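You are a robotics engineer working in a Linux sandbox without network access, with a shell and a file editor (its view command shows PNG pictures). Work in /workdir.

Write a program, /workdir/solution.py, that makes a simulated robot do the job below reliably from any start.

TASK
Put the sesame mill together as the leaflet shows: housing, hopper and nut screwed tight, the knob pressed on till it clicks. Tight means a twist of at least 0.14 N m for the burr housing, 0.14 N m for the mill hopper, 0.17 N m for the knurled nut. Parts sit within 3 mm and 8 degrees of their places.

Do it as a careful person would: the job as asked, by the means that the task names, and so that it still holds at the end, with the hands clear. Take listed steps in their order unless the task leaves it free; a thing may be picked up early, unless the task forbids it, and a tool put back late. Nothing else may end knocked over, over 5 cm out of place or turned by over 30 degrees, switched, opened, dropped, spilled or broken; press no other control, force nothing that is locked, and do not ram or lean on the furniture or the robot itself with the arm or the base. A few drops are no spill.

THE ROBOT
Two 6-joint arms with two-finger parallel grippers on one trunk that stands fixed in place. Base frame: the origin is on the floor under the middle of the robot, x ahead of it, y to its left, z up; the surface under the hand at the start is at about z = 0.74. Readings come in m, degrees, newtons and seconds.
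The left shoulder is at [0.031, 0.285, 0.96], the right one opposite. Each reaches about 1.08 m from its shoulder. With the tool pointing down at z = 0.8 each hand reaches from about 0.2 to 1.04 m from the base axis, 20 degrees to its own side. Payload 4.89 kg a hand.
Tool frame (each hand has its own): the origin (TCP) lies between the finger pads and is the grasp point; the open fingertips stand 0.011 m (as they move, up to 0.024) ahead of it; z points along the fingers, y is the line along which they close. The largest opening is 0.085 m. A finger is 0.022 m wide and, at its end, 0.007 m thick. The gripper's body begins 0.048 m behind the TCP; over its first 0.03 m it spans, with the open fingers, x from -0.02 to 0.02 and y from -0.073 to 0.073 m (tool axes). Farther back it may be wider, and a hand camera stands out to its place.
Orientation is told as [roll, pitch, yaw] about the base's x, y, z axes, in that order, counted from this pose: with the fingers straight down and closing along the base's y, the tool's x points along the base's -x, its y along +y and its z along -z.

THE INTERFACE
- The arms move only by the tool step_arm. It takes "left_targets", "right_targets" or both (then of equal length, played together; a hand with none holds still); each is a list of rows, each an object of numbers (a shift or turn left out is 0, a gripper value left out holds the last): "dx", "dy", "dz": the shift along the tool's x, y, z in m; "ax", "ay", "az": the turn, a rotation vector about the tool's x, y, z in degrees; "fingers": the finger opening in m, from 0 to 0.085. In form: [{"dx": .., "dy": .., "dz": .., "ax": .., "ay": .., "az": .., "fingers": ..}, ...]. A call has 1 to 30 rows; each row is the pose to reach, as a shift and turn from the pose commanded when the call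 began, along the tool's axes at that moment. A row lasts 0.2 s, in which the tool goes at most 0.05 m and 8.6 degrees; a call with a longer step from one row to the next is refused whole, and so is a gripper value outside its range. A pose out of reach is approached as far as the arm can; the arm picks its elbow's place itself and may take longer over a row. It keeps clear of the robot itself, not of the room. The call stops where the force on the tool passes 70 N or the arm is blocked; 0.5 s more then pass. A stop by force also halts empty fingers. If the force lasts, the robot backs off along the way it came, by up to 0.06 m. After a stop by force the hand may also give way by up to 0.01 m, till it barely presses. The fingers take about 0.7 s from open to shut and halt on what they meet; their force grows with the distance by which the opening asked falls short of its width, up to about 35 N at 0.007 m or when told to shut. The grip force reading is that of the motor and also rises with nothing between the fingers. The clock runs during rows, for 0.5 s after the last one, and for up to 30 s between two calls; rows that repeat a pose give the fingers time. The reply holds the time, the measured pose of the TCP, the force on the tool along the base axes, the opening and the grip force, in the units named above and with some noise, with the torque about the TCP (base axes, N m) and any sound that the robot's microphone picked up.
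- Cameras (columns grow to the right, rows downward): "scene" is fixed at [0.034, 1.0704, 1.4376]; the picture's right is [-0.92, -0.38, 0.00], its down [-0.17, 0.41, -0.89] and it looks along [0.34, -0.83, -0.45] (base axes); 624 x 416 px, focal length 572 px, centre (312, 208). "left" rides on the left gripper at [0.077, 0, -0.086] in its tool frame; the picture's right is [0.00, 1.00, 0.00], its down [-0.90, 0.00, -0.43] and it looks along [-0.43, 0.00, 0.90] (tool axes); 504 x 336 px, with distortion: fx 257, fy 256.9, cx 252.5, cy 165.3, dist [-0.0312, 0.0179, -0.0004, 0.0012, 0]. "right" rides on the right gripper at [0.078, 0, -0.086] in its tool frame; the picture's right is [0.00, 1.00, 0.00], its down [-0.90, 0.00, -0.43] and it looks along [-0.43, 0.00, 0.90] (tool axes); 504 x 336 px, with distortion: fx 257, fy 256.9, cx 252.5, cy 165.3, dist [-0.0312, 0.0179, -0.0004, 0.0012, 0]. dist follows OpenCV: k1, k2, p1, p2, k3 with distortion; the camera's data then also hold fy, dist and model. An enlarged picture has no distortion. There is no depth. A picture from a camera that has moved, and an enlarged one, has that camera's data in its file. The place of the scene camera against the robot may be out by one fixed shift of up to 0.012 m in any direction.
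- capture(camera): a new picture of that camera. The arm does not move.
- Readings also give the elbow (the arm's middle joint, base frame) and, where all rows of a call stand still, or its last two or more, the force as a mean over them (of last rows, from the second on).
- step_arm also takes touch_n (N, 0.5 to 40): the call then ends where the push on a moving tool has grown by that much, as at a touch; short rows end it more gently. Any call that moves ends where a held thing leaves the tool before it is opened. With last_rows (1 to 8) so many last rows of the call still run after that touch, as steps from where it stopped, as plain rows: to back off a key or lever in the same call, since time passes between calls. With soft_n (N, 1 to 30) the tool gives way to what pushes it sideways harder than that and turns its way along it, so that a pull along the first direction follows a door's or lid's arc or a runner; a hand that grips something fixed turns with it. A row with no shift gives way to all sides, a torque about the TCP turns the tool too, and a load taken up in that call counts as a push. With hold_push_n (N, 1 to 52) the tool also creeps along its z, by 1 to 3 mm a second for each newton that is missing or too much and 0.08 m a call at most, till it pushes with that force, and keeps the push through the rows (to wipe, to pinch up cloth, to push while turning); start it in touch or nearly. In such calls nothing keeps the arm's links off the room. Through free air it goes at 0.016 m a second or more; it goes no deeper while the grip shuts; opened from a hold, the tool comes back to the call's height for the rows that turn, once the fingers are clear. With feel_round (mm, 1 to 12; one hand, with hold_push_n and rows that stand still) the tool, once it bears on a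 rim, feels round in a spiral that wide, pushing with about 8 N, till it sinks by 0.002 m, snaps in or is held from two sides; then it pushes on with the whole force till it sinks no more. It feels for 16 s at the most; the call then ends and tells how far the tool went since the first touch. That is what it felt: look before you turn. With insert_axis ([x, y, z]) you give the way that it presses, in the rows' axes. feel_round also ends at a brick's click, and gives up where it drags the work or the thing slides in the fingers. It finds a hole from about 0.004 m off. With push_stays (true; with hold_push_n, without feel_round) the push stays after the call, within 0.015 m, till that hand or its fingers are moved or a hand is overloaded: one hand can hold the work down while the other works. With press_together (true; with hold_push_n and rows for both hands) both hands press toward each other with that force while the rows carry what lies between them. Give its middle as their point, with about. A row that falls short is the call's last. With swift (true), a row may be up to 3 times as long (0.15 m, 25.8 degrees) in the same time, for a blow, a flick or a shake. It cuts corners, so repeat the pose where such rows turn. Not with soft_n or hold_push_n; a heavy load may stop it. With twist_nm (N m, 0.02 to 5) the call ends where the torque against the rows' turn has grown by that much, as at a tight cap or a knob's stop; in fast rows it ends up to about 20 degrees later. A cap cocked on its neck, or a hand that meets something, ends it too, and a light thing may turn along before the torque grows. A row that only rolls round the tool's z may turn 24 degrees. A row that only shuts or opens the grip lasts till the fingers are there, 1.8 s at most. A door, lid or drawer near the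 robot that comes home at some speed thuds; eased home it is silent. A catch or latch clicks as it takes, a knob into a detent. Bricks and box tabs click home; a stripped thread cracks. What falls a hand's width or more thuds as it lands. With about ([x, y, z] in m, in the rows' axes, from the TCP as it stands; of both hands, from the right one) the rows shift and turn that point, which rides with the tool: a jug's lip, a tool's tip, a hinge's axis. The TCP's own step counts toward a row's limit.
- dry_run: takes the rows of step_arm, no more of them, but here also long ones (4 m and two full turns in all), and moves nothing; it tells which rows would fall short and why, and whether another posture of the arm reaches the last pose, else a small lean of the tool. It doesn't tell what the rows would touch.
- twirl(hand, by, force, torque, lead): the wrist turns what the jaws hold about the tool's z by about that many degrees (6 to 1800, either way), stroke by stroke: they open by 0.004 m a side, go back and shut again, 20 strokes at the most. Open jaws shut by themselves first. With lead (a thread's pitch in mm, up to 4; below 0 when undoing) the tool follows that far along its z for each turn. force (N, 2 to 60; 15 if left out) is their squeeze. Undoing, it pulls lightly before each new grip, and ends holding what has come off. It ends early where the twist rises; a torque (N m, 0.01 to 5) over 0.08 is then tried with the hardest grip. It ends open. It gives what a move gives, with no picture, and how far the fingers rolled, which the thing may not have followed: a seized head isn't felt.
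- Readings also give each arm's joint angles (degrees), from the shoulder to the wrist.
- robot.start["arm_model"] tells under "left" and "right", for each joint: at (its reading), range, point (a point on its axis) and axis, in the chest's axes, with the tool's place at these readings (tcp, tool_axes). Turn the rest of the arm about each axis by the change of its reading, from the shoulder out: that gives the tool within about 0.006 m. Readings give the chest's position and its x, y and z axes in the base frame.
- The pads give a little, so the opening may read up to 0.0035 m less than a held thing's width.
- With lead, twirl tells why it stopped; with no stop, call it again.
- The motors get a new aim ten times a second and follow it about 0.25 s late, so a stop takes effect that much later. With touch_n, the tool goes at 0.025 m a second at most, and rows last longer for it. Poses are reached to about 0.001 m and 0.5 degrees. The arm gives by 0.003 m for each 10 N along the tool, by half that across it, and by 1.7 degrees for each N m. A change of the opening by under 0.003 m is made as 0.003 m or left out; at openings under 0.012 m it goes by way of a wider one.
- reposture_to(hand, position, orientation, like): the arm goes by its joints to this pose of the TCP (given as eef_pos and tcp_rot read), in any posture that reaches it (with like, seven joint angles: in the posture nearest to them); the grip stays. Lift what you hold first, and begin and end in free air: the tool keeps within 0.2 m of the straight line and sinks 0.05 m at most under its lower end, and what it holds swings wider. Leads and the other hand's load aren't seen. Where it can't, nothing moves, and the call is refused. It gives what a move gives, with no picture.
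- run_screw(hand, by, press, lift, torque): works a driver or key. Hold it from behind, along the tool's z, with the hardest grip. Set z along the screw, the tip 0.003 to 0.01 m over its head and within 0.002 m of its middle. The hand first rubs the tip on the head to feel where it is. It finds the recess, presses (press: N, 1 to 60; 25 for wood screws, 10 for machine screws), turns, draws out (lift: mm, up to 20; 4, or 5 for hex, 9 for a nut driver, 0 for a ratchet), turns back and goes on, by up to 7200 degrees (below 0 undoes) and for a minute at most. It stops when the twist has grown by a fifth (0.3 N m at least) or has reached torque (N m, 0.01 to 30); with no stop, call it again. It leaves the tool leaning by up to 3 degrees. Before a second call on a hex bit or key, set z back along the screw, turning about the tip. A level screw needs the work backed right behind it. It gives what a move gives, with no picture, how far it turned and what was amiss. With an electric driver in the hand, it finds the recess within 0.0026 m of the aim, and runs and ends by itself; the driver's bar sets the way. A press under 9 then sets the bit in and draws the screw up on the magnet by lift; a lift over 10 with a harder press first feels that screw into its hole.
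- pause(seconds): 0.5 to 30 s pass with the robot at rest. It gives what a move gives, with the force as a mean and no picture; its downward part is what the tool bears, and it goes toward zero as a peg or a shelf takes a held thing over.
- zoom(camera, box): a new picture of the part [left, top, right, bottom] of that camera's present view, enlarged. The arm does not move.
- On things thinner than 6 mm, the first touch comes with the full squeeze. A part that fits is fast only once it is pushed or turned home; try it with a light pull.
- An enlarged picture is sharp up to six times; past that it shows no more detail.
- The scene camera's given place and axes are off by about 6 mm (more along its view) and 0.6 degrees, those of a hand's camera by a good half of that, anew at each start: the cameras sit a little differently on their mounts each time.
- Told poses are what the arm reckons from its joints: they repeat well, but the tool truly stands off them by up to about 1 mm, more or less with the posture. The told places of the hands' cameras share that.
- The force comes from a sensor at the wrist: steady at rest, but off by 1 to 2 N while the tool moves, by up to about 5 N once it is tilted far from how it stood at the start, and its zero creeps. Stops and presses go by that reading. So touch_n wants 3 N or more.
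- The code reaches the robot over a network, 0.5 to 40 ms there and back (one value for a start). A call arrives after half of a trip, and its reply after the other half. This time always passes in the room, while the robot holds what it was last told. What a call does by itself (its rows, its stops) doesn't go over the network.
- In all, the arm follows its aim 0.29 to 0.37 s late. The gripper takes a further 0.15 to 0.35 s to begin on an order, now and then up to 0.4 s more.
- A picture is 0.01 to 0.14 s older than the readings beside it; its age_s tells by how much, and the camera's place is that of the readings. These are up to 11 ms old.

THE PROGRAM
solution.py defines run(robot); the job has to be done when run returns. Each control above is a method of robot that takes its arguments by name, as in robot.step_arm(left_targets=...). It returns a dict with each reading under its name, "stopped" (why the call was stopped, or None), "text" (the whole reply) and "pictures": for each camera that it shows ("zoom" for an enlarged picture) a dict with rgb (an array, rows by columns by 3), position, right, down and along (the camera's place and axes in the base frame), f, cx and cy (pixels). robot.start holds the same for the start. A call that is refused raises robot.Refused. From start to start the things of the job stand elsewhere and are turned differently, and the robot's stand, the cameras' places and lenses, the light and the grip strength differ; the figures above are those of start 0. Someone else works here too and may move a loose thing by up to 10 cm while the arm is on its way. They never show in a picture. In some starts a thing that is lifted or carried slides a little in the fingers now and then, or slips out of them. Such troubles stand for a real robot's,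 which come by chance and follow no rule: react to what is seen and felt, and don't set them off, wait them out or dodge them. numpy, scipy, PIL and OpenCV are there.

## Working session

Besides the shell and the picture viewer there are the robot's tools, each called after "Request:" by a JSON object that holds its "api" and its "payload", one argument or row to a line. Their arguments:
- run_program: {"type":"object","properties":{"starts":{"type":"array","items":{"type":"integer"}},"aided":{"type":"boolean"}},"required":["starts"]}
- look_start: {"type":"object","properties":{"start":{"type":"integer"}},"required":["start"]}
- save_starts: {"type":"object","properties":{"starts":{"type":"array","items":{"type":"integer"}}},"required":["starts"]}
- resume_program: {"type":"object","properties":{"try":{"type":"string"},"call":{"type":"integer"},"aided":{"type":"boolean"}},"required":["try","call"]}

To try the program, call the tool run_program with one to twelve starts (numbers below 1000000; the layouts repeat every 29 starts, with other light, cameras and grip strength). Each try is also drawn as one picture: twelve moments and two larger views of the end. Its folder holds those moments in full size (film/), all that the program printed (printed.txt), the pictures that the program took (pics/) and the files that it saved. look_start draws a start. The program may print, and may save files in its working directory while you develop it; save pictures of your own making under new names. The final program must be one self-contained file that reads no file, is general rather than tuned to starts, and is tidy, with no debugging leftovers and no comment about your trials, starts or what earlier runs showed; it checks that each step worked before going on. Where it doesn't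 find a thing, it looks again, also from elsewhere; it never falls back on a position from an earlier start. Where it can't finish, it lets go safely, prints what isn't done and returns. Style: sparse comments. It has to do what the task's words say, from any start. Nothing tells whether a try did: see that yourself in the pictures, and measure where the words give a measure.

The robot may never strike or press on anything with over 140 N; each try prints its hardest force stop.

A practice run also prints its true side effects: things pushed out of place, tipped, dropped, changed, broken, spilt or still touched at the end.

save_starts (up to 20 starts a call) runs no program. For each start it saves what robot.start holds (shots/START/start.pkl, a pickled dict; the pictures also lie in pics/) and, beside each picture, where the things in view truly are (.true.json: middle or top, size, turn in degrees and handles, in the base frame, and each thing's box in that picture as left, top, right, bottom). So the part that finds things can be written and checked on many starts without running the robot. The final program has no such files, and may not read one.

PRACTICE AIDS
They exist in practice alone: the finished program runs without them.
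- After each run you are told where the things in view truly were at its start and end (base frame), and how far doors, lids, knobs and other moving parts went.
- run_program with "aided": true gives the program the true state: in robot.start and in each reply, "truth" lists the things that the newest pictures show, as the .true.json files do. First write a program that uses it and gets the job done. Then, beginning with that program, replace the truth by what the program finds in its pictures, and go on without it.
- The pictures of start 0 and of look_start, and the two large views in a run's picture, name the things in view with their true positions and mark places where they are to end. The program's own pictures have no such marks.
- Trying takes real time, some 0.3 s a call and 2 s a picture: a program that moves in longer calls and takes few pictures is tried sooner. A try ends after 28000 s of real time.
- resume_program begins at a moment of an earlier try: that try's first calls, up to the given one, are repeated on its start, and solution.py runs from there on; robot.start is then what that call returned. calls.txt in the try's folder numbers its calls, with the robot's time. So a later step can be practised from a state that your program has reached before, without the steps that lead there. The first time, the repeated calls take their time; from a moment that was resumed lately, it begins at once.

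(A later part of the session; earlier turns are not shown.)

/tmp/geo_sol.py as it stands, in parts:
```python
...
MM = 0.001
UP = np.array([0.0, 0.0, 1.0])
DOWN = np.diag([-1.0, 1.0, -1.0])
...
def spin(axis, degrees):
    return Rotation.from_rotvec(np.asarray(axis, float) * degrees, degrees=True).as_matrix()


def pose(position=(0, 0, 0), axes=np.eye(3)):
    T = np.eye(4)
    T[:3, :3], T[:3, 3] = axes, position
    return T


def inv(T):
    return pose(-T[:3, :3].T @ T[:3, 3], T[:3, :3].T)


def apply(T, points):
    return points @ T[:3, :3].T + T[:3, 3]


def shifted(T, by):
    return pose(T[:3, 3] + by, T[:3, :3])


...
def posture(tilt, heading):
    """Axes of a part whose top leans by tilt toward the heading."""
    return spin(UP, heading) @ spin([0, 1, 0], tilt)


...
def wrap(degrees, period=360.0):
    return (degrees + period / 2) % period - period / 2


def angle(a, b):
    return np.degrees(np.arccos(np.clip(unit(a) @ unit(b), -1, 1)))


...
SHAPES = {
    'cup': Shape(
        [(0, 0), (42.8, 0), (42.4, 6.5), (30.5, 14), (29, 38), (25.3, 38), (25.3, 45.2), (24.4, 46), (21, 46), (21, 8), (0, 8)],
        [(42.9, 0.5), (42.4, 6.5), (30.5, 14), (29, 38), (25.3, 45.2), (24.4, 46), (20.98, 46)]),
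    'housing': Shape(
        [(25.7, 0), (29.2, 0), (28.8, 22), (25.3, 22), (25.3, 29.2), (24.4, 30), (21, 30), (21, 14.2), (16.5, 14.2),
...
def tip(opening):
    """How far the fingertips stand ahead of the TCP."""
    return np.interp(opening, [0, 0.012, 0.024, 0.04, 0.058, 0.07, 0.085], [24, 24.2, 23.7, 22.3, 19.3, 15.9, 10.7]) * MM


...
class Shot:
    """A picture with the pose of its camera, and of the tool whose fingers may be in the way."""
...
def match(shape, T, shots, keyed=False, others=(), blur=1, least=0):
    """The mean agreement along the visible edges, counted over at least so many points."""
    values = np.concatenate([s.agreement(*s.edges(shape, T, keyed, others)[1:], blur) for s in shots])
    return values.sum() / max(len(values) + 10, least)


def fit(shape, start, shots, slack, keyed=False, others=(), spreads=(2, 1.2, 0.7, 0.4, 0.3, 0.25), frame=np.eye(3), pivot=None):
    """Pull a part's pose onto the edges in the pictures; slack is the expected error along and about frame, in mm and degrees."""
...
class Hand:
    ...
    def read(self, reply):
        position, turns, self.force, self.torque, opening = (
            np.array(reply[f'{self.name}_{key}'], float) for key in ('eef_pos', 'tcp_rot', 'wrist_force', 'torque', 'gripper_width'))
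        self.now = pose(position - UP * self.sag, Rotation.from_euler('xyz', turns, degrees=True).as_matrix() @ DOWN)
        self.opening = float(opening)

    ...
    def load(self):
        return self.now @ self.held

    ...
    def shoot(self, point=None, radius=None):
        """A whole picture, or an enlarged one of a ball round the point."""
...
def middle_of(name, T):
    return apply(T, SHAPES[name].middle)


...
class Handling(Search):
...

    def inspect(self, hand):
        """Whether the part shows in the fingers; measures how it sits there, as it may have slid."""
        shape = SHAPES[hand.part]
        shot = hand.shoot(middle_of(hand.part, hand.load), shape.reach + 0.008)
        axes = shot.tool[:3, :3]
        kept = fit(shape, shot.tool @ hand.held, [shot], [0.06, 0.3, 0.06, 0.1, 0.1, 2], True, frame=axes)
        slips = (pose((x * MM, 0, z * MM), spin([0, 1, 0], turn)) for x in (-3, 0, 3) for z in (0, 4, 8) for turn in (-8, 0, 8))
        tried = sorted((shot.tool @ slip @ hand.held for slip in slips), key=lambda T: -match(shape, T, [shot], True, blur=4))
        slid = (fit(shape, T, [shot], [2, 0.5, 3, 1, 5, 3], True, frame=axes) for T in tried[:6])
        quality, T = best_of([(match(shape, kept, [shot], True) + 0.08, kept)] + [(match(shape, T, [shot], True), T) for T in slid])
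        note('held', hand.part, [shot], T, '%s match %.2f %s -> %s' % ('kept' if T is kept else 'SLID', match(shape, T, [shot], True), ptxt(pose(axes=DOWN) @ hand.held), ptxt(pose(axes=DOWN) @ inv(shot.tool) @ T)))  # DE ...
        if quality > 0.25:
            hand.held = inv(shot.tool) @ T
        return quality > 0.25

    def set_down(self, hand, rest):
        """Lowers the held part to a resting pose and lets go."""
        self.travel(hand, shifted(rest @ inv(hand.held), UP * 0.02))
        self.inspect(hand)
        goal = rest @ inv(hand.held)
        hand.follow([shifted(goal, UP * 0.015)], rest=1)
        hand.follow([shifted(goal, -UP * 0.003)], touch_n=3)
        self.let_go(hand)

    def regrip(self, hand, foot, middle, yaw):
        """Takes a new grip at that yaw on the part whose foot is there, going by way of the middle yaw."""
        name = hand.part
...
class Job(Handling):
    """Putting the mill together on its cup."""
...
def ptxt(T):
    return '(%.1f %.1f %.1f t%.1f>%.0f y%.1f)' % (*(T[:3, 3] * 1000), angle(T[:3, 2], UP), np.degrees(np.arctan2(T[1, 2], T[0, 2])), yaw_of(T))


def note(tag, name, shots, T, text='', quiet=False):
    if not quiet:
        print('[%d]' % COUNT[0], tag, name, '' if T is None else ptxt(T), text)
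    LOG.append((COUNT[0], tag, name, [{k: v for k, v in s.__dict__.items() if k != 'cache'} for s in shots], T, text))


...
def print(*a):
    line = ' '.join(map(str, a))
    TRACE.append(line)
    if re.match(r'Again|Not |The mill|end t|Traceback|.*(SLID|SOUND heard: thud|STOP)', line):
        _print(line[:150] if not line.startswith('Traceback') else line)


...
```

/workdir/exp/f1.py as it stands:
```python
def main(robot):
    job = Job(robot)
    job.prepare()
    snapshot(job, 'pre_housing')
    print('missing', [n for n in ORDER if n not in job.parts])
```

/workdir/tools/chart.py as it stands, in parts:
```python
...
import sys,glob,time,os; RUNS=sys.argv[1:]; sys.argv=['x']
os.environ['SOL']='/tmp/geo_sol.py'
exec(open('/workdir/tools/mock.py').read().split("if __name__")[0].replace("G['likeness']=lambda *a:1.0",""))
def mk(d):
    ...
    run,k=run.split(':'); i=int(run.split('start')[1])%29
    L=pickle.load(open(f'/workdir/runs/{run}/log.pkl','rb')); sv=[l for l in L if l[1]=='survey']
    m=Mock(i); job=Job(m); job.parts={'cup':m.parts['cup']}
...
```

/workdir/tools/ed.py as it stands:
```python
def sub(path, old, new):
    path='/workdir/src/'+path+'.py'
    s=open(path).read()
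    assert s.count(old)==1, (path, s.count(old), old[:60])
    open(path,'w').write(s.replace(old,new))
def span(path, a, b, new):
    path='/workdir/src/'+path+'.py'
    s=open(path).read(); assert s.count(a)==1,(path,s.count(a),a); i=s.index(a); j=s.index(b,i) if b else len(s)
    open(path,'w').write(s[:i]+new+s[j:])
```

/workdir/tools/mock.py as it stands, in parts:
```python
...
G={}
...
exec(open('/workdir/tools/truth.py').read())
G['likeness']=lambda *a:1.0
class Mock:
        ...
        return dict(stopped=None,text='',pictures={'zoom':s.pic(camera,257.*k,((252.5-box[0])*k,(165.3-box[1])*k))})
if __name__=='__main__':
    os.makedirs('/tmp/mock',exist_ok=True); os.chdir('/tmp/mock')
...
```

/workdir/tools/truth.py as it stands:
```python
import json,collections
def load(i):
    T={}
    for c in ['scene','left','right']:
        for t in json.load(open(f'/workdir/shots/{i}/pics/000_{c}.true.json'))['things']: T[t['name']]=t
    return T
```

```bash
cd /workdir && grep -H "SLID" runs/03[3-7]*/trace.txt | sed 's/runs\///; s/\/trace.txt//' | cut -c1-200; echo; grep -h " held " runs/03[3-7]*/trace.txt | awk '{print $3, $11}' | sort | awk '{a[$1]=a[$1]" "$2} END{for(k in a) print k, a[k]}'; grep -h "twists\|stroke 2[2-9]" runs/03[3-7]*/trace.txt | cut -c1-200
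```

```text
034_start13:[159] held cone (743.1 75.5 907.2 t1.5>-135 y38.4) SLID match 0.46 (-0.8 0.0 -38.6 t0.0>-122 y30.0) -> (-1.1 -0.3 -37.5 t1.5>-126 y38.3)
034_start13:[204] held sleeve (745.1 75.2 902.7 t0.8>-82 y-0.1) SLID match 0.71 (0.2 -0.5 -48.9 t0.0>-114 y-0.1) -> (2.3 -0.5 -51.5 t0.8>-81 y-0.1)
034_start13:[367] held nut (645.3 -195.5 773.8 t6.5>13 y-0.1) SLID match 0.33 (1.4 0.5 -31.2 t15.4>-179 y-15.5) -> (-2.8 0.0 -28.5 t9.0>-179 y-15.2)
034_start13:[434] held nut (650.1 -190.5 776.0 t15.6>-134 y-1.2) SLID match 0.25 (1.8 0.5 -30.8 t15.1>180 y-45.9) -> (2.3 0.4 -24.9 t30.9>-180 y-49.1)
034_start15:[195] held sleeve (473.6 21.2 902.1 t0.5>66 y-0.0) SLID match 0.73 (0.3 0.5 -49.1 t0.2>180 y0.1) -> (2.2 0.3 -52.0 t0.5>99 y0.1)
034_start18:[174] held ring (680.3 -58.9 903.8 t1.4>-146 y-84.5) SLID match 0.50 (-0.3 -0.4 -40.2 t0.5>101 y-105.3) -> (0.8 -0.1 -41.3 t1.5>-175 y-105.4)
034_start18:[197] held sleeve (679.9 -80.3 898.9 t4.9>-0 y0.3) SLID match 0.69 (0.0 0.1 -48.1 t0.4>89 y0.1) -> (-2.0 -0.4 -49.6 t4.8>3 y0.0)
034_start18:[283] held crank (624.6 -20.2 906.1 t1.7>-88 y89.9) SLID match 0.70 (0.8 -0.2 -26.6 t0.5>-180 y0.0) -> (1.0 0.1 -27.8 t1.5>175 y-0.2)
034_start8:[173] held shaft (842.7 76.8 822.2 t1.4>35 y29.2) SLID match 0.56 (-0.1 -1.1 -95.7 t0.2>-180 y-29.9) -> (0.9 -0.2 -97.0 t1.2>-25 y-30.5)
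034_start8:[195] held cone (841.9 73.6 903.9 t0.5>137 y97.3) SLID match 0.69 (-0.0 -0.1 -39.0 t0.2>-117 y30.1) -> (-0.1 -0.4 -38.1 t0.4>69 y38.0)
034_start8:[240] held sleeve (845.1 75.7 902.5 t0.8>37 y60.2) SLID match 0.67 (-0.1 -0.1 -48.4 t0.2>-153 y0.2) -> (1.5 -0.3 -48.7 t0.5>-12 y0.2)
034_start8:[354] held nut (773.7 68.0 902.3 t0.8>-71 y135.1) SLID match 0.68 (-0.1 0.2 -27.5 t0.0>-177 y0.1) -> (1.1 -0.1 -28.1 t0.8>164 y0.1)
035_start18:[262] held crank (621.4 -21.3 906.0 t1.3>-82 y92.3) SLID match 0.74 (0.4 0.2 -26.4 t0.4>-166 y0.0) -> (0.4 0.1 -27.1 t1.2>-177 y-0.2)
035_start18:[287] held nut (619.6 -23.4 908.5 t1.0>-134 y94.9) SLID match 0.71 (-0.6 0.2 -26.9 t0.4>-0 y0.2) -> (-1.6 0.0 -23.8 t0.9>140 y0.1)
037_start37:[292] held hopper (757.3 33.5 903.4 t0.5>-4 y49.8) SLID match 0.64 (0.4 -0.1 -49.2 t0.2>134 y-120.0) -> (0.5 -0.1 -51.1 t0.4>163 y-120.0)
037_start37:[580] held knob (683.0 -335.0 770.3 t0.6>13 y148.7) SLID match 0.80 (15.5 0.3 -28.1 t58.3>180 y179.2) -> (15.1 -0.2 -26.7 t58.3>179 y178.6)
037_start37:[600] held knob (786.8 26.2 913.5 t0.1>84 y-59.8) SLID match 0.71 (-0.0 0.1 -35.6 t0.3>45 y0.0) -> (-0.1 0.0 -32.1 t0.2>125 y-0.0)
037_start38:[419] held knob (668.3 -38.0 760.6 t2.4>-134 y119.9) SLID match 0.82 (12.0 0.6 -33.5 t57.8>-180 y176.6) -> (12.1 1.2 -32.9 t56.7>-177 y179.0)
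037_start38:[437] held knob (640.2 133.5 909.8 t1.0>144 y-0.1) SLID match 0.78 (0.1 -0.1 -35.8 t0.1>-135 y-0.0) -> (-0.3 0.1 -36.0 t0.9>149 y-0.1)
037_start42:[158] held cone (737.9 74.6 906.8 t0.7>58 y30.7) SLID match 0.69 (-0.3 0.4 -38.7 t0.4>-27 y30.0) -> (-0.4 0.1 -37.8 t0.7>49 y30.0)
037_start42:[290] held crank (672.2 132.1 903.7 t0.5>-114 y96.6) SLID match 0.72 (0.1 -0.6 -27.1 t0.3>108 y0.0) -> (-0.2 -0.0 -27.5 t0.7>175 y-0.7)
037_start42:[426] held knob (519.9 -139.0 768.7 t4.1>-6 y11.6) SLID match 0.76 (-5.3 -0.1 -34.9 t35.2>1 y14.0) -> (-6.4 -0.1 -35.1 t39.2>1 y14.7)
037_start50:[150] held cone (515.0 -84.4 903.9 t0.9>-114 y23.3) SLID match 0.42 (0.3 0.3 -39.9 t0.1>136 y29.9) -> (1.3 0.7 -41.0 t0.7>-113 y23.3)
037_start50:[195] held sleeve (518.5 -85.8 900.5 t3.5>172 y-0.1) SLID match 0.67 (-0.9 -0.2 -48.5 t0.1>90 y0.3) -> (4.9 0.1 -52.3 t3.6>175 y0.2)
037_start50:[213] held sleeve (520.2 -85.3 905.9 t4.1>171 y0.1) SLID match 0.66 (4.9 0.1 -52.2 t3.6>175 y0.2) -> (5.8 0.1 -51.2 t4.2>177 y0.2)
037_start50:[238] held sleeve (386.7 340.4 768.1 t9.9>-172 y1.9) SLID match 0.81 (15.2 1.2 -49.7 t30.2>-179 y0.1) -> (22.3 1.8 -45.9 t40.0>-177 y2.3)
037_start50:[279] held hopper (336.4 -277.0 766.0 t1.3>-152 y0.3) SLID match 0.70 (18.1 -0.4 -50.4 t30.1>-180 y-17.4) -> (21.4 0.0 -51.8 t31.3>-179 y-17.3)
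037_start50:[546] held knob (410.4 -232.7 778.4 t80.7>-60 y-58.2) SLID match 0.71 (-17.3 -0.1 -19.7 t86.2>-0 y4.6) -> (-17.2 -0.1 -19.8 t83.6>-1 y2.4)

shaft  0.34 0.41 0.43 0.43 0.43 0.47 0.47 0.49 0.51 0.52 0.56
nut  0.25 0.33 0.62 0.68 0.68 0.70 0.70 0.71 0.71 0.72
hopper  0.60 0.63 0.64 0.64 0.64 0.66 0.67 0.67 0.68 0.69 0.70 0.71
lid  0.71 0.72 0.76 0.76 0.77 0.77 0.78 0.79 0.80 0.83
stopped  thing thing thing
ring  0.41 0.49 0.49 0.50 0.51 0.52 0.58 0.59 0.59 0.61
knob  0.71 0.71 0.71 0.73 0.76 0.76 0.77 0.78 0.78 0.79 0.79 0.80 0.82
cup  0.74 0.74
crank  0.70 0.70 0.71 0.72 0.72 0.73 0.74 0.75 0.78
cone  0.42 0.46 0.56 0.67 0.68 0.68 0.69 0.69 0.69 0.73 0.74
0.0269  the the
0.0  the the
sleeve  0.59 0.62 0.66 0.66 0.67 0.67 0.67 0.67 0.69 0.70 0.71 0.73 0.81
housing  0.63 0.63 0.66 0.68 0.69 0.69 0.69 0.70 0.70 0.71 0.73 0.76
[105] stroke 220 False foot 2.8 [-0.8  2.8  9.9] [0.03 0.12 0.03] 0.058
[235] stroke 220 False foot 2.7 [1.2 0.4 8.6] [0.04 0.2  0.05] 0.058
[96] stroke 220 False foot 3.0 [-3.7  2.4  9.3] [-0.04 -0.28  0.01] 0.058
[244] stroke 220 False foot 2.6 [-3.  -2.   9.5] [-0.03 -0.08  0.03] 0.058
[336] stroke 225 False foot 5.8 [-0.9 -1.8 -0.1] [-0.19 -0.22  0.01] 0.0241
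[392] stroke 2325 False foot 0.5 [-2.2  0.5  0. ] [-0.05 -0.21  0.08] 0.0235
[396] stroke 2441 True foot -0.3 [ 0.1 -0.2  0.3] [ 0.02 -0.24 -0.16] 0.0241
[414] twists [0.16 0.24 0.19 0.18 0.25 0.19 0.13 0.25 0.22]
[98] stroke 220 False foot 3.2 [-2.1  2.5 10.5] [-0.01  0.07  0.04] 0.0581
[227] stroke 220 False foot 2.6 [-2.3 -0.7  9.4] [-0.13  0.01  0.04] 0.0581
[320] stroke 225 False foot 6.0 [-0.3  0.3  0.7] [-0.1  -0.03  0.04] 0.0241
[376] stroke 2325 False foot 0.2 [-3.2  0.4  0.4] [ 0.04 -0.03  0.13] 0.0241
[380] stroke 2437 True foot -0.5 [ 1.5  1.3 -0.1] [-0.05 -0.03 -0.14] 0.0237
[398] twists [0.26 0.22 0.37 0.27 0.21 0.34 0.31 0.18 0.29]
[141] stroke 220 False foot 3.6 [-2.2  0.5  9.4] [0.11 0.08 0.02] 0.058
[272] stroke 220 False foot 3.6 [-3.1 -3.5  8.5] [-0.02  0.03  0.06] 0.0576
[206] stroke 220 False foot 2.7 [-3.4 -1.3 10.1] [-0.03 -0.13  0.02] 0.0581
[162] stroke 220 False foot 2.8 [-3.2 -1.4 10.1] [ 0.01 -0.23  0.03] 0.0581
[301] stroke 220 False foot 2.8 [-2.1 -1.5  9.8] [-0.04  0.05  0.02] 0.0577
[534] stroke 2283 False foot 0.9 [-0.7 -0.9 -0.4] [ 0.04 -0.07  0.03] 0.0234
[538] stroke 2412 False foot -0.4 [-1.1 -1.9  0.2] [-0.06 -0.07  0.14] 0.0241
[542] stroke 2464 True foot -0.4 [ 1.8  1.9 -0.1] [-0.04 -0.03 -0.17] 0.0241
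[560] twists [0.24 0.17 0.3  0.23 0.12 0.22 0.25 0.17 0.2 ]
[101] stroke 220 False foot 2.9 [-2.7  1.1  9.1] [0.04 0.04 0.03] 0.0576
[229] stroke 220 False foot 3.2 [-0.6 -1.6  9.2] [0.04 0.08 0.03] 0.0581
[321] stroke 225 False foot 6.1 [ 0.3 -0.5 -0.1] [0.07 0.06 0.02] 0.024
[377] stroke 2326 False foot 0.2 [-0.6 -0.4 -0.2] [0.07 0.02 0.1 ] 0.024
[381] stroke 2447 True foot -0.5 [ 2.   0.3 -0.2] [ 0.01  0.05 -0.07] 0.024
[399] twists [0.18 0.13 0.26 0.17 0.15 0.25 0.23 0.11 0.2 ]
[104] stroke 220 False foot 3.2 [-1.1  3.2  8.1] [ 0.01 -0.09  0.06] 0.058
[234] stroke 220 False foot 2.5 [-1.5 -1.  10.2] [-0.12  0.22  0.03] 0.058
[328] stroke 226 False foot 6.1 [-0.2  0.3  0.3] [-0.11 -0.06  0.02] 0.0241
[384] stroke 2328 False foot 0.2 [-0.5 -0.1  0.2] [-0.01  0.03  0.1 ] 0.0241
[388] stroke 2452 True foot -0.4 [1.8 0.3 0.6] [ 0.03 -0.04 -0.14] 0.0235
[406] twists [0.11 0.14 0.2  0.21 0.09 0.18 0.17 0.18 0.17]
[110] stroke 220 False foot 2.4 [ 2.1  4.1 10. ] [-0.01  0.12  0.03] 0.0576
[96] stroke 220 False foot 3.2 [-1.4  1.4  9.7] [0.04 0.13 0.03] 0.0576
[96] stroke 220 False foot 3.2 [-2.1  1.9  8.8] [ 0.08 -0.01  0.02] 0.0581
[307] stroke 220 False foot 3.4 [-2.   4.   9.1] [ 0.   -0.29  0.07] 0.0578
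[417] stroke 225 False foot 6.1 [-1.2 -1.5  0. ] [-0.13 -0.18  0.07] 0.0241
[473] stroke 2325 False foot -0.0 [-1.1  0.7  0.5] [-0.06 -0.04  0.14] 0.0238
[477] stroke 2340 True foot 0.1 [ 2.  -0.2  1.3] [ 0.01 -0.12 -0.03] 0.0238
[495] twists [0.12 0.12 0.12 0.22 0.33 0.28 0.13 0.16 0.14]
```

```bash
cd /workdir && cat > tools/held.py <<'EOF'
"""replays inspect on logged held shots"""
import sys,glob,re,os; RUNS=sys.argv[1:]; sys.argv=['x']
os.environ['SOL']='/tmp/geo_sol.py'
exec(open('/workdir/tools/mock.py').read().split("if __name__")[0].replace("G['likeness']=lambda *a:1.0",""))
def mk(d):
    s=Shot.__new__(Shot); s.__dict__.update(d); s.cache={}; return s
def unp(t):
    x,y,z,tilt,h,yaw=map(float,re.match(r'\((\S+) (\S+) (\S+) t(\S+)>(\S+) y(\S+)\)',t).groups())
    R=posture(tilt,h)
    a=min(np.arange(0,360,0.1),key=lambda a:abs(wrap(np.degrees(np.arctan2(R[1,0]*np.cos(np.radians(a))+R[1,1]*np.sin(np.radians(a)),R[0,0]*np.cos(np.radians(a))+R[0,1]*np.sin(np.radians(a))))-yaw)))
    return pose(axes=DOWN)@pose(np.array([x,y,z])*MM,R@spin(UP,a))
m=Mock(0); job=Job(m); out=[]
G['note']=lambda tag,name,shots,T,text='',quiet=False: out.append(text)
for run in RUNS:
    L=pickle.load(open(f'{run}/log.pkl','rb')); tr=open(f'{run}/trace.txt').read().split('\n')
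    for n,tag,name,shots,T,text in L:
        if tag!='held': continue
        a,b=re.findall(r'\([^)]*\)',text)
        h=job.left; s=mk(shots[0]); h.part,h.held,h.now=name,unp(a),s.tool; h.shoot=lambda *a:s
        job.inspect(h)
        if 'SLID' in text or 'SLID' in out[-1]:
            nxt=next((l for l in tr if 'lowered' in l and n<=int(l[1:l.index(']')])<n+8),'')
            print(run[-11:],n,name,a,'\n    old',text[:15],b,'\n    new',out[-1][:15],re.findall(r'\([^)]*\)',out[-1])[1],out[-1].split(')')[-1],' | ',nxt[6:45])
EOF
cat > /tmp/e.py <<'EOF'
exec(open('/workdir/tools/ed.py').read())
span('job', "    def inspect(self, hand):", "    def set_down(", '''    def inspect(self, hand):
        """Whether the part shows in the fingers; measures how it sits there, as it may have slid down or swung round the grip."""
        shape, before = SHAPES[hand.part], hand.held
        shot = hand.shoot(middle_of(hand.part, hand.load), shape.reach + 0.008)
        axes = shot.tool[:3, :3]
        grip = apply(inv(before), UP * (tip(hand.opening) - 0.006))
        swings = (-8, 0, 8) if hand.part == 'crank' or angle(before[:3, 2], -UP) > 10 else (0,)
        down = -axes[2] * [1, 0, 1]
        slips = (shifted(before @ pose(grip, spin(before[1, :3], swing)) @ pose(-grip), down * drop * MM) for drop in (0, 2, 4, 7, 10) for swing in swings)
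        tried = sorted((shot.tool @ slip for slip in slips), key=lambda T: -match(shape, T, [shot], True, blur=4))
        poses = [fit(shape, T, [shot], [0.4, 0.5, 1, 0.5, 1 if len(swings) == 1 else 4, 3], True, frame=axes, pivot=grip) for T in tried[:6]]
        poses.append(fit(shape, shot.tool @ before, [shot], [0.06, 0.3, 0.06, 0.1, 0.1, 2], True, frame=axes))

        def merit(T):
            moved = (apply(inv(shot.tool) @ T, grip) - apply(before, grip)) / MM
            drop = max(moved @ down, 0)
            return match(shape, T, [shot], True) - 0.01 * drop - 0.04 * np.linalg.norm(moved - drop * down) - 0.01 * angle(axes.T @ T[:3, 2], before[:3, 2])

        T = max(poses, key=merit)
        quality = match(shape, T, [shot], True)
        note('held', hand.part, [shot], T, '%s match %.2f %s -> %s kept %.2f' % ('kept' if np.linalg.norm((inv(shot.tool) @ T - before)[:3, 3]) < 0.001 else 'SLID', quality, ptxt(pose(axes=DOWN) @ hand.held), ptxt(pose(axes=DOWN) @ inv(shot.tool) @ T), match(shape, poses[-1], [shot], True)))  # DEV
        if quality > 0.25:
            hand.held = inv(shot.tool) @ T
        return quality > 0.25

''')
EOF
cp -r src /tmp/src_v2; python /tmp/e.py && python tools/build.py --exp exp/f1.py --out /tmp/geo_sol.py && python tools/held.py runs/03[3457]* 2>&1 | cut -c1-170
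```

```text
034_start13 96 housing (0.1 0.0 -31.0 t0.2>118 y-44.9) 
    old kept match 0.63 (0.0 -1.0 -31.1 t0.3>-171 y-45.2) 
    new SLID match 0.63 (0.0 -1.0 -31.1 t0.3>-168 y-45.1)  kept 0.63  |  lowered housing left 4.8 palm -69.8 Tru
034_start13 159 cone (-0.8 0.0 -38.6 t0.0>-122 y30.0) 
    old SLID match 0.46 (-1.1 -0.3 -37.5 t1.5>-126 y38.3) 
    new kept match 0.37 (-1.2 -0.5 -38.2 t0.5>-45 y36.0)  kept 0.28  |  lowered cone left 9.5 palm 9.7 False [-
034_start13 204 sleeve (0.2 -0.5 -48.9 t0.0>-114 y-0.1) 
    old SLID match 0.71 (2.3 -0.5 -51.5 t0.8>-81 y-0.1) 
    new kept match 0.70 (0.8 -0.6 -49.5 t0.6>-99 y0.1)  kept 0.66  |  lowered sleeve left -1.1 palm -29.1 Tru
034_start13 268 lid (-0.0 -0.5 -28.5 t0.1>180 y89.8) 
    old kept match 0.78 (-0.1 0.5 -28.6 t0.2>153 y89.8) 
    new SLID match 0.79 (0.1 0.4 -28.9 t0.5>147 y89.7)  kept 0.78  |  lowered lid left -0.2 palm -32.1 True [
034_start13 367 nut (1.4 0.5 -31.2 t15.4>-179 y-15.5) 
    old SLID match 0.33 (-2.8 0.0 -28.5 t9.0>-179 y-15.2) 
    new kept match 0.25 (1.4 0.2 -31.2 t15.4>-178 y-14.7)  kept 0.25  |  
034_start13 434 nut (1.8 0.5 -30.8 t15.1>180 y-45.9) 
    old SLID match 0.25 (2.3 0.4 -24.9 t30.9>-180 y-49.1) 
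    new kept match 0.12 (1.8 0.3 -30.8 t15.1>180 y-46.1)  kept 0.12  |  
034_start15 195 sleeve (0.3 0.5 -49.1 t0.2>180 y0.1) 
    old SLID match 0.73 (2.2 0.3 -52.0 t0.5>99 y0.1) 
    new kept match 0.73 (0.6 0.1 -49.7 t0.6>129 y-0.1)  kept 0.68  |  lowered sleeve left -1.0 palm -29.6 Tru
034_start15 216 hopper (18.2 -1.0 -50.8 t30.1>180 y130.6) 
    old kept match 0.64 (17.9 0.3 -50.9 t30.0>-180 y131.4) 
    new SLID match 0.67 (17.5 0.4 -50.6 t29.6>-179 y130.6)  kept 0.64  |  
034_start18 174 ring (-0.3 -0.4 -40.2 t0.5>101 y-105.3) 
    old SLID match 0.50 (0.8 -0.1 -41.3 t1.5>-175 y-105.4) 
    new kept match 0.57 (-0.0 -0.4 -40.8 t0.6>141 y-105.3)  kept 0.54  |  lowered ring left 6.5 palm 6.5 False [-
034_start18 197 sleeve (0.0 0.1 -48.1 t0.4>89 y0.1) 
    old SLID match 0.69 (-2.0 -0.4 -49.6 t4.8>3 y0.0) 
    new SLID match 0.62 (-1.9 -0.5 -48.0 t3.0>9 y-0.1)  kept 0.52  |  lowered sleeve left -1.1 palm -27.2 Tru
034_start18 283 crank (0.8 -0.2 -26.6 t0.5>-180 y0.0) 
    old SLID match 0.70 (1.0 0.1 -27.8 t1.5>175 y-0.2) 
    new SLID match 0.70 (0.9 0.1 -27.8 t1.3>178 y-0.2)  kept 0.20  |  lowered crank left -0.1 palm -51.1 True
/034_start8 173 shaft (-0.1 -1.1 -95.7 t0.2>-180 y-29.9) 
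    old SLID match 0.56 (0.9 -0.2 -97.0 t1.2>-25 y-30.5) 
    new SLID match 0.55 (0.4 -0.4 -95.0 t0.6>-130 y-29.3)  kept 0.48  |  lowered shaft left -0.4 palm -114.5 Tru
/034_start8 195 cone (-0.0 -0.1 -39.0 t0.2>-117 y30.1) 
    old SLID match 0.69 (-0.1 -0.4 -38.1 t0.4>69 y38.0) 
    new kept match 0.68 (0.0 -0.4 -38.4 t0.4>53 y37.8)  kept 0.29  |  lowered cone left 9.6 palm 9.1 False [0
/034_start8 217 ring (-0.4 0.4 -40.1 t0.3>-72 y-75.1) 
    old kept match 0.52 (-0.4 -0.2 -40.1 t0.3>-58 y-76.4) 
    new SLID match 0.65 (0.2 -0.3 -40.7 t0.2>-167 y-76.1)  kept 0.62  |  lowered ring left 8.1 palm 7.7 False [0
/034_start8 240 sleeve (-0.1 -0.1 -48.4 t0.2>-153 y0.2) 
    old SLID match 0.67 (1.5 -0.3 -48.7 t0.5>-12 y0.2) 
    new SLID match 0.66 (0.2 -0.3 -46.7 t0.2>8 y0.3)  kept 0.26  |  lowered sleeve left -0.6 palm -26.3 Tru
/034_start8 354 nut (-0.1 0.2 -27.5 t0.0>-177 y0.1) 
    old SLID match 0.68 (1.1 -0.1 -28.1 t0.8>164 y0.1) 
    new kept match 0.68 (0.8 -0.1 -27.5 t1.0>173 y-0.0)  kept 0.58  |  lowered nut left 5.5 palm -63.1 True [-
035_start18 262 crank (0.4 0.2 -26.4 t0.4>-166 y0.0) 
    old SLID match 0.74 (0.4 0.1 -27.1 t1.2>-177 y-0.2) 
    new kept match 0.74 (0.5 0.1 -27.2 t1.0>-176 y-0.2)  kept 0.54  |  lowered crank left -1.1 palm -47.8 True
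035_start18 287 nut (-0.6 0.2 -26.9 t0.4>-0 y0.2) 
    old SLID match 0.71 (-1.6 0.0 -23.8 t0.9>140 y0.1) 
    new SLID match 0.68 (-0.8 0.1 -24.6 t1.4>172 y0.3)  kept 0.26  |  lowered nut left 5.7 palm -58.8 True [0
037_start37 216 cone (0.9 0.5 -39.3 t0.1>136 y30.0) 
    old kept match 0.56 (0.9 -0.6 -39.3 t0.1>117 y30.4) 
    new SLID match 0.58 (0.7 -0.7 -39.0 t0.4>52 y30.0)  kept 0.56  |  lowered cone left 7.9 palm 7.9 False [ 
037_start37 292 hopper (0.4 -0.1 -49.2 t0.2>134 y-120.0) 
    old SLID match 0.64 (0.5 -0.1 -51.1 t0.4>163 y-120.0) 
    new SLID match 0.64 (0.5 -0.1 -51.1 t0.4>162 y-120.0)  kept 0.38  |  lowered hopper left 4.8 palm -11.5 True
037_start37 432 crank (0.2 -0.1 -26.9 t0.1>-23 y0.2) 
    old kept match 0.70 (0.0 0.1 -27.1 t0.0>-32 y-0.2) 
    new SLID match 0.77 (0.7 0.1 -28.1 t0.7>152 y0.3)  kept 0.69  |  lowered crank left 1.1 palm -50.3 True 
037_start37 580 knob (15.5 0.3 -28.1 t58.3>180 y179.2) 
    old SLID match 0.80 (15.1 -0.2 -26.7 t58.3>179 y178.6) 
    new SLID match 0.81 (15.4 -0.2 -26.9 t58.5>179 y178.3)  kept 0.73  |  
037_start37 600 knob (-0.0 0.1 -35.6 t0.3>45 y0.0) 
    old SLID match 0.71 (-0.1 0.0 -32.1 t0.2>125 y-0.0) 
    new SLID match 0.70 (0.1 0.0 -32.6 t0.5>30 y-0.0)  kept 0.22  |  lowered knob left -1.4 palm -55.7 True 
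037_start38 92 housing (-0.0 0.8 -31.1 t0.5>151 y-75.0) 
    old kept match 0.70 (0.1 -0.3 -31.1 t0.6>144 y-75.2) 
    new SLID match 0.70 (0.2 -0.4 -31.1 t0.8>141 y-75.3)  kept 0.70  |  owered housing left 4.8 palm -69.8 True
037_start38 133 shaft (-0.3 -0.1 -95.2 t0.3>17 y-30.2) 
    old kept match 0.47 (-0.2 -0.2 -95.3 t0.2>-32 y-30.7) 
    new SLID match 0.51 (0.3 -0.1 -96.0 t0.2>-137 y-31.1)  kept 0.45  |  lowered shaft left 0.7 palm -112.8 True
037_start38 153 cone (-0.1 -0.8 -39.2 t0.5>-22 y-29.6) 
    old kept match 0.73 (0.0 -0.2 -39.2 t0.6>-24 y-30.1) 
    new SLID match 0.76 (-0.3 0.0 -38.6 t0.9>-54 y-29.4)  kept 0.73  |  lowered cone left 8.5 palm 8.0 False [-
037_start38 175 ring (0.0 -0.4 -40.9 t0.2>154 y-0.2) 
    old kept match 0.59 (0.0 -0.2 -41.0 t0.3>166 y-0.8) 
    new SLID match 0.63 (0.7 -0.1 -41.9 t0.9>-171 y-0.5)  kept 0.59  |  lowered ring left 6.5 palm 6.8 False [-
037_start38 419 knob (12.0 0.6 -33.5 t57.8>-180 y176.6) 
    old SLID match 0.82 (12.1 1.2 -32.9 t56.7>-177 y179.0) 
    new kept match 0.81 (12.3 1.1 -32.7 t57.5>-178 y178.9)  kept 0.62  |  
037_start38 437 knob (0.1 -0.1 -35.8 t0.1>-135 y-0.0) 
    old SLID match 0.78 (-0.3 0.1 -36.0 t0.9>149 y-0.1) 
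    new kept match 0.78 (-0.1 0.2 -36.6 t0.2>80 y0.0)  kept 0.53  |  lowered knob left -0.4 palm -58.3 True 
037_start42 158 cone (-0.3 0.4 -38.7 t0.4>-27 y30.0) 
    old SLID match 0.69 (-0.4 0.1 -37.8 t0.7>49 y30.0) 
    new kept match 0.68 (-0.2 0.3 -38.1 t0.6>25 y30.1)  kept 0.57  |  lowered cone left 8.9 palm 9.4 False [ 
037_start42 290 crank (0.1 -0.6 -27.1 t0.3>108 y0.0) 
    old SLID match 0.72 (-0.2 -0.0 -27.5 t0.7>175 y-0.7) 
    new kept match 0.73 (0.0 -0.0 -27.7 t0.7>176 y-0.7)  kept 0.55  |  lowered crank left -0.4 palm -50.7 True
037_start42 426 knob (-5.3 -0.1 -34.9 t35.2>1 y14.0) 
    old SLID match 0.76 (-6.4 -0.1 -35.1 t39.2>1 y14.7) 
    new kept match 0.75 (-6.1 -0.1 -35.2 t36.8>1 y13.9)  kept 0.49  |  
037_start45 142 shaft (-0.1 -0.2 -96.6 t0.3>47 y-30.0) 
    old kept match 0.43 (-0.3 -0.3 -96.7 t0.4>44 y-30.1) 
    new SLID match 0.48 (-1.7 -0.4 -96.0 t1.4>20 y-29.5)  kept 0.43  |  lowered shaft left 0.9 palm -114.2 True
037_start46 128 shaft (0.4 0.3 -97.1 t0.2>-92 y-29.9) 
    old kept match 0.49 (0.4 -0.2 -97.1 t0.2>-100 y-29.6) 
    new SLID match 0.49 (0.8 -0.3 -98.0 t0.4>151 y-29.5)  kept 0.49  |  lowered shaft left 0.5 palm -114.6 True
037_start50 150 cone (0.3 0.3 -39.9 t0.1>136 y29.9) 
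    old SLID match 0.42 (1.3 0.7 -41.0 t0.7>-113 y23.3) 
    new kept match 0.41 (0.6 0.6 -40.3 t0.3>-139 y23.6)  kept 0.29  |  lowered cone left 5.9 palm 6.2 False [-
037_start50 195 sleeve (-0.9 -0.2 -48.5 t0.1>90 y0.3) 
    old SLID match 0.67 (4.9 0.1 -52.3 t3.6>175 y0.2) 
    new SLID match 0.62 (-0.4 0.0 -49.6 t0.5>75 y0.1)  kept 0.57  |  lowered sleeve left 65.2 palm -30.1 Tru
037_start50 213 sleeve (4.9 0.1 -52.2 t3.6>175 y0.2) 
    old SLID match 0.66 (5.8 0.1 -51.2 t4.2>177 y0.2) 
    new SLID match 0.65 (5.3 0.1 -51.2 t3.7>177 y0.3)  kept 0.36  |  lowered sleeve left 64.8 palm -29.1 Tru
037_start50 238 sleeve (15.2 1.2 -49.7 t30.2>-179 y0.1) 
    old SLID match 0.81 (22.3 1.8 -45.9 t40.0>-177 y2.3) 
    new SLID match 0.82 (19.9 1.3 -48.7 t35.4>-178 y1.6)  kept 0.72  |  
037_start50 279 hopper (18.1 -0.4 -50.4 t30.1>-180 y-17.4) 
    old SLID match 0.70 (21.4 0.0 -51.8 t31.3>-179 y-17.3) 
    new SLID match 0.70 (21.3 0.0 -51.7 t31.3>-179 y-17.1)  kept 0.41  |  
037_start50 546 knob (-17.3 -0.1 -19.7 t86.2>-0 y4.6) 
    old SLID match 0.71 (-17.2 -0.1 -19.8 t83.6>-1 y2.4) 
    new kept match 0.70 (-16.9 -0.1 -20.4 t84.2>-0 y2.2)  kept 0.62  |  
```

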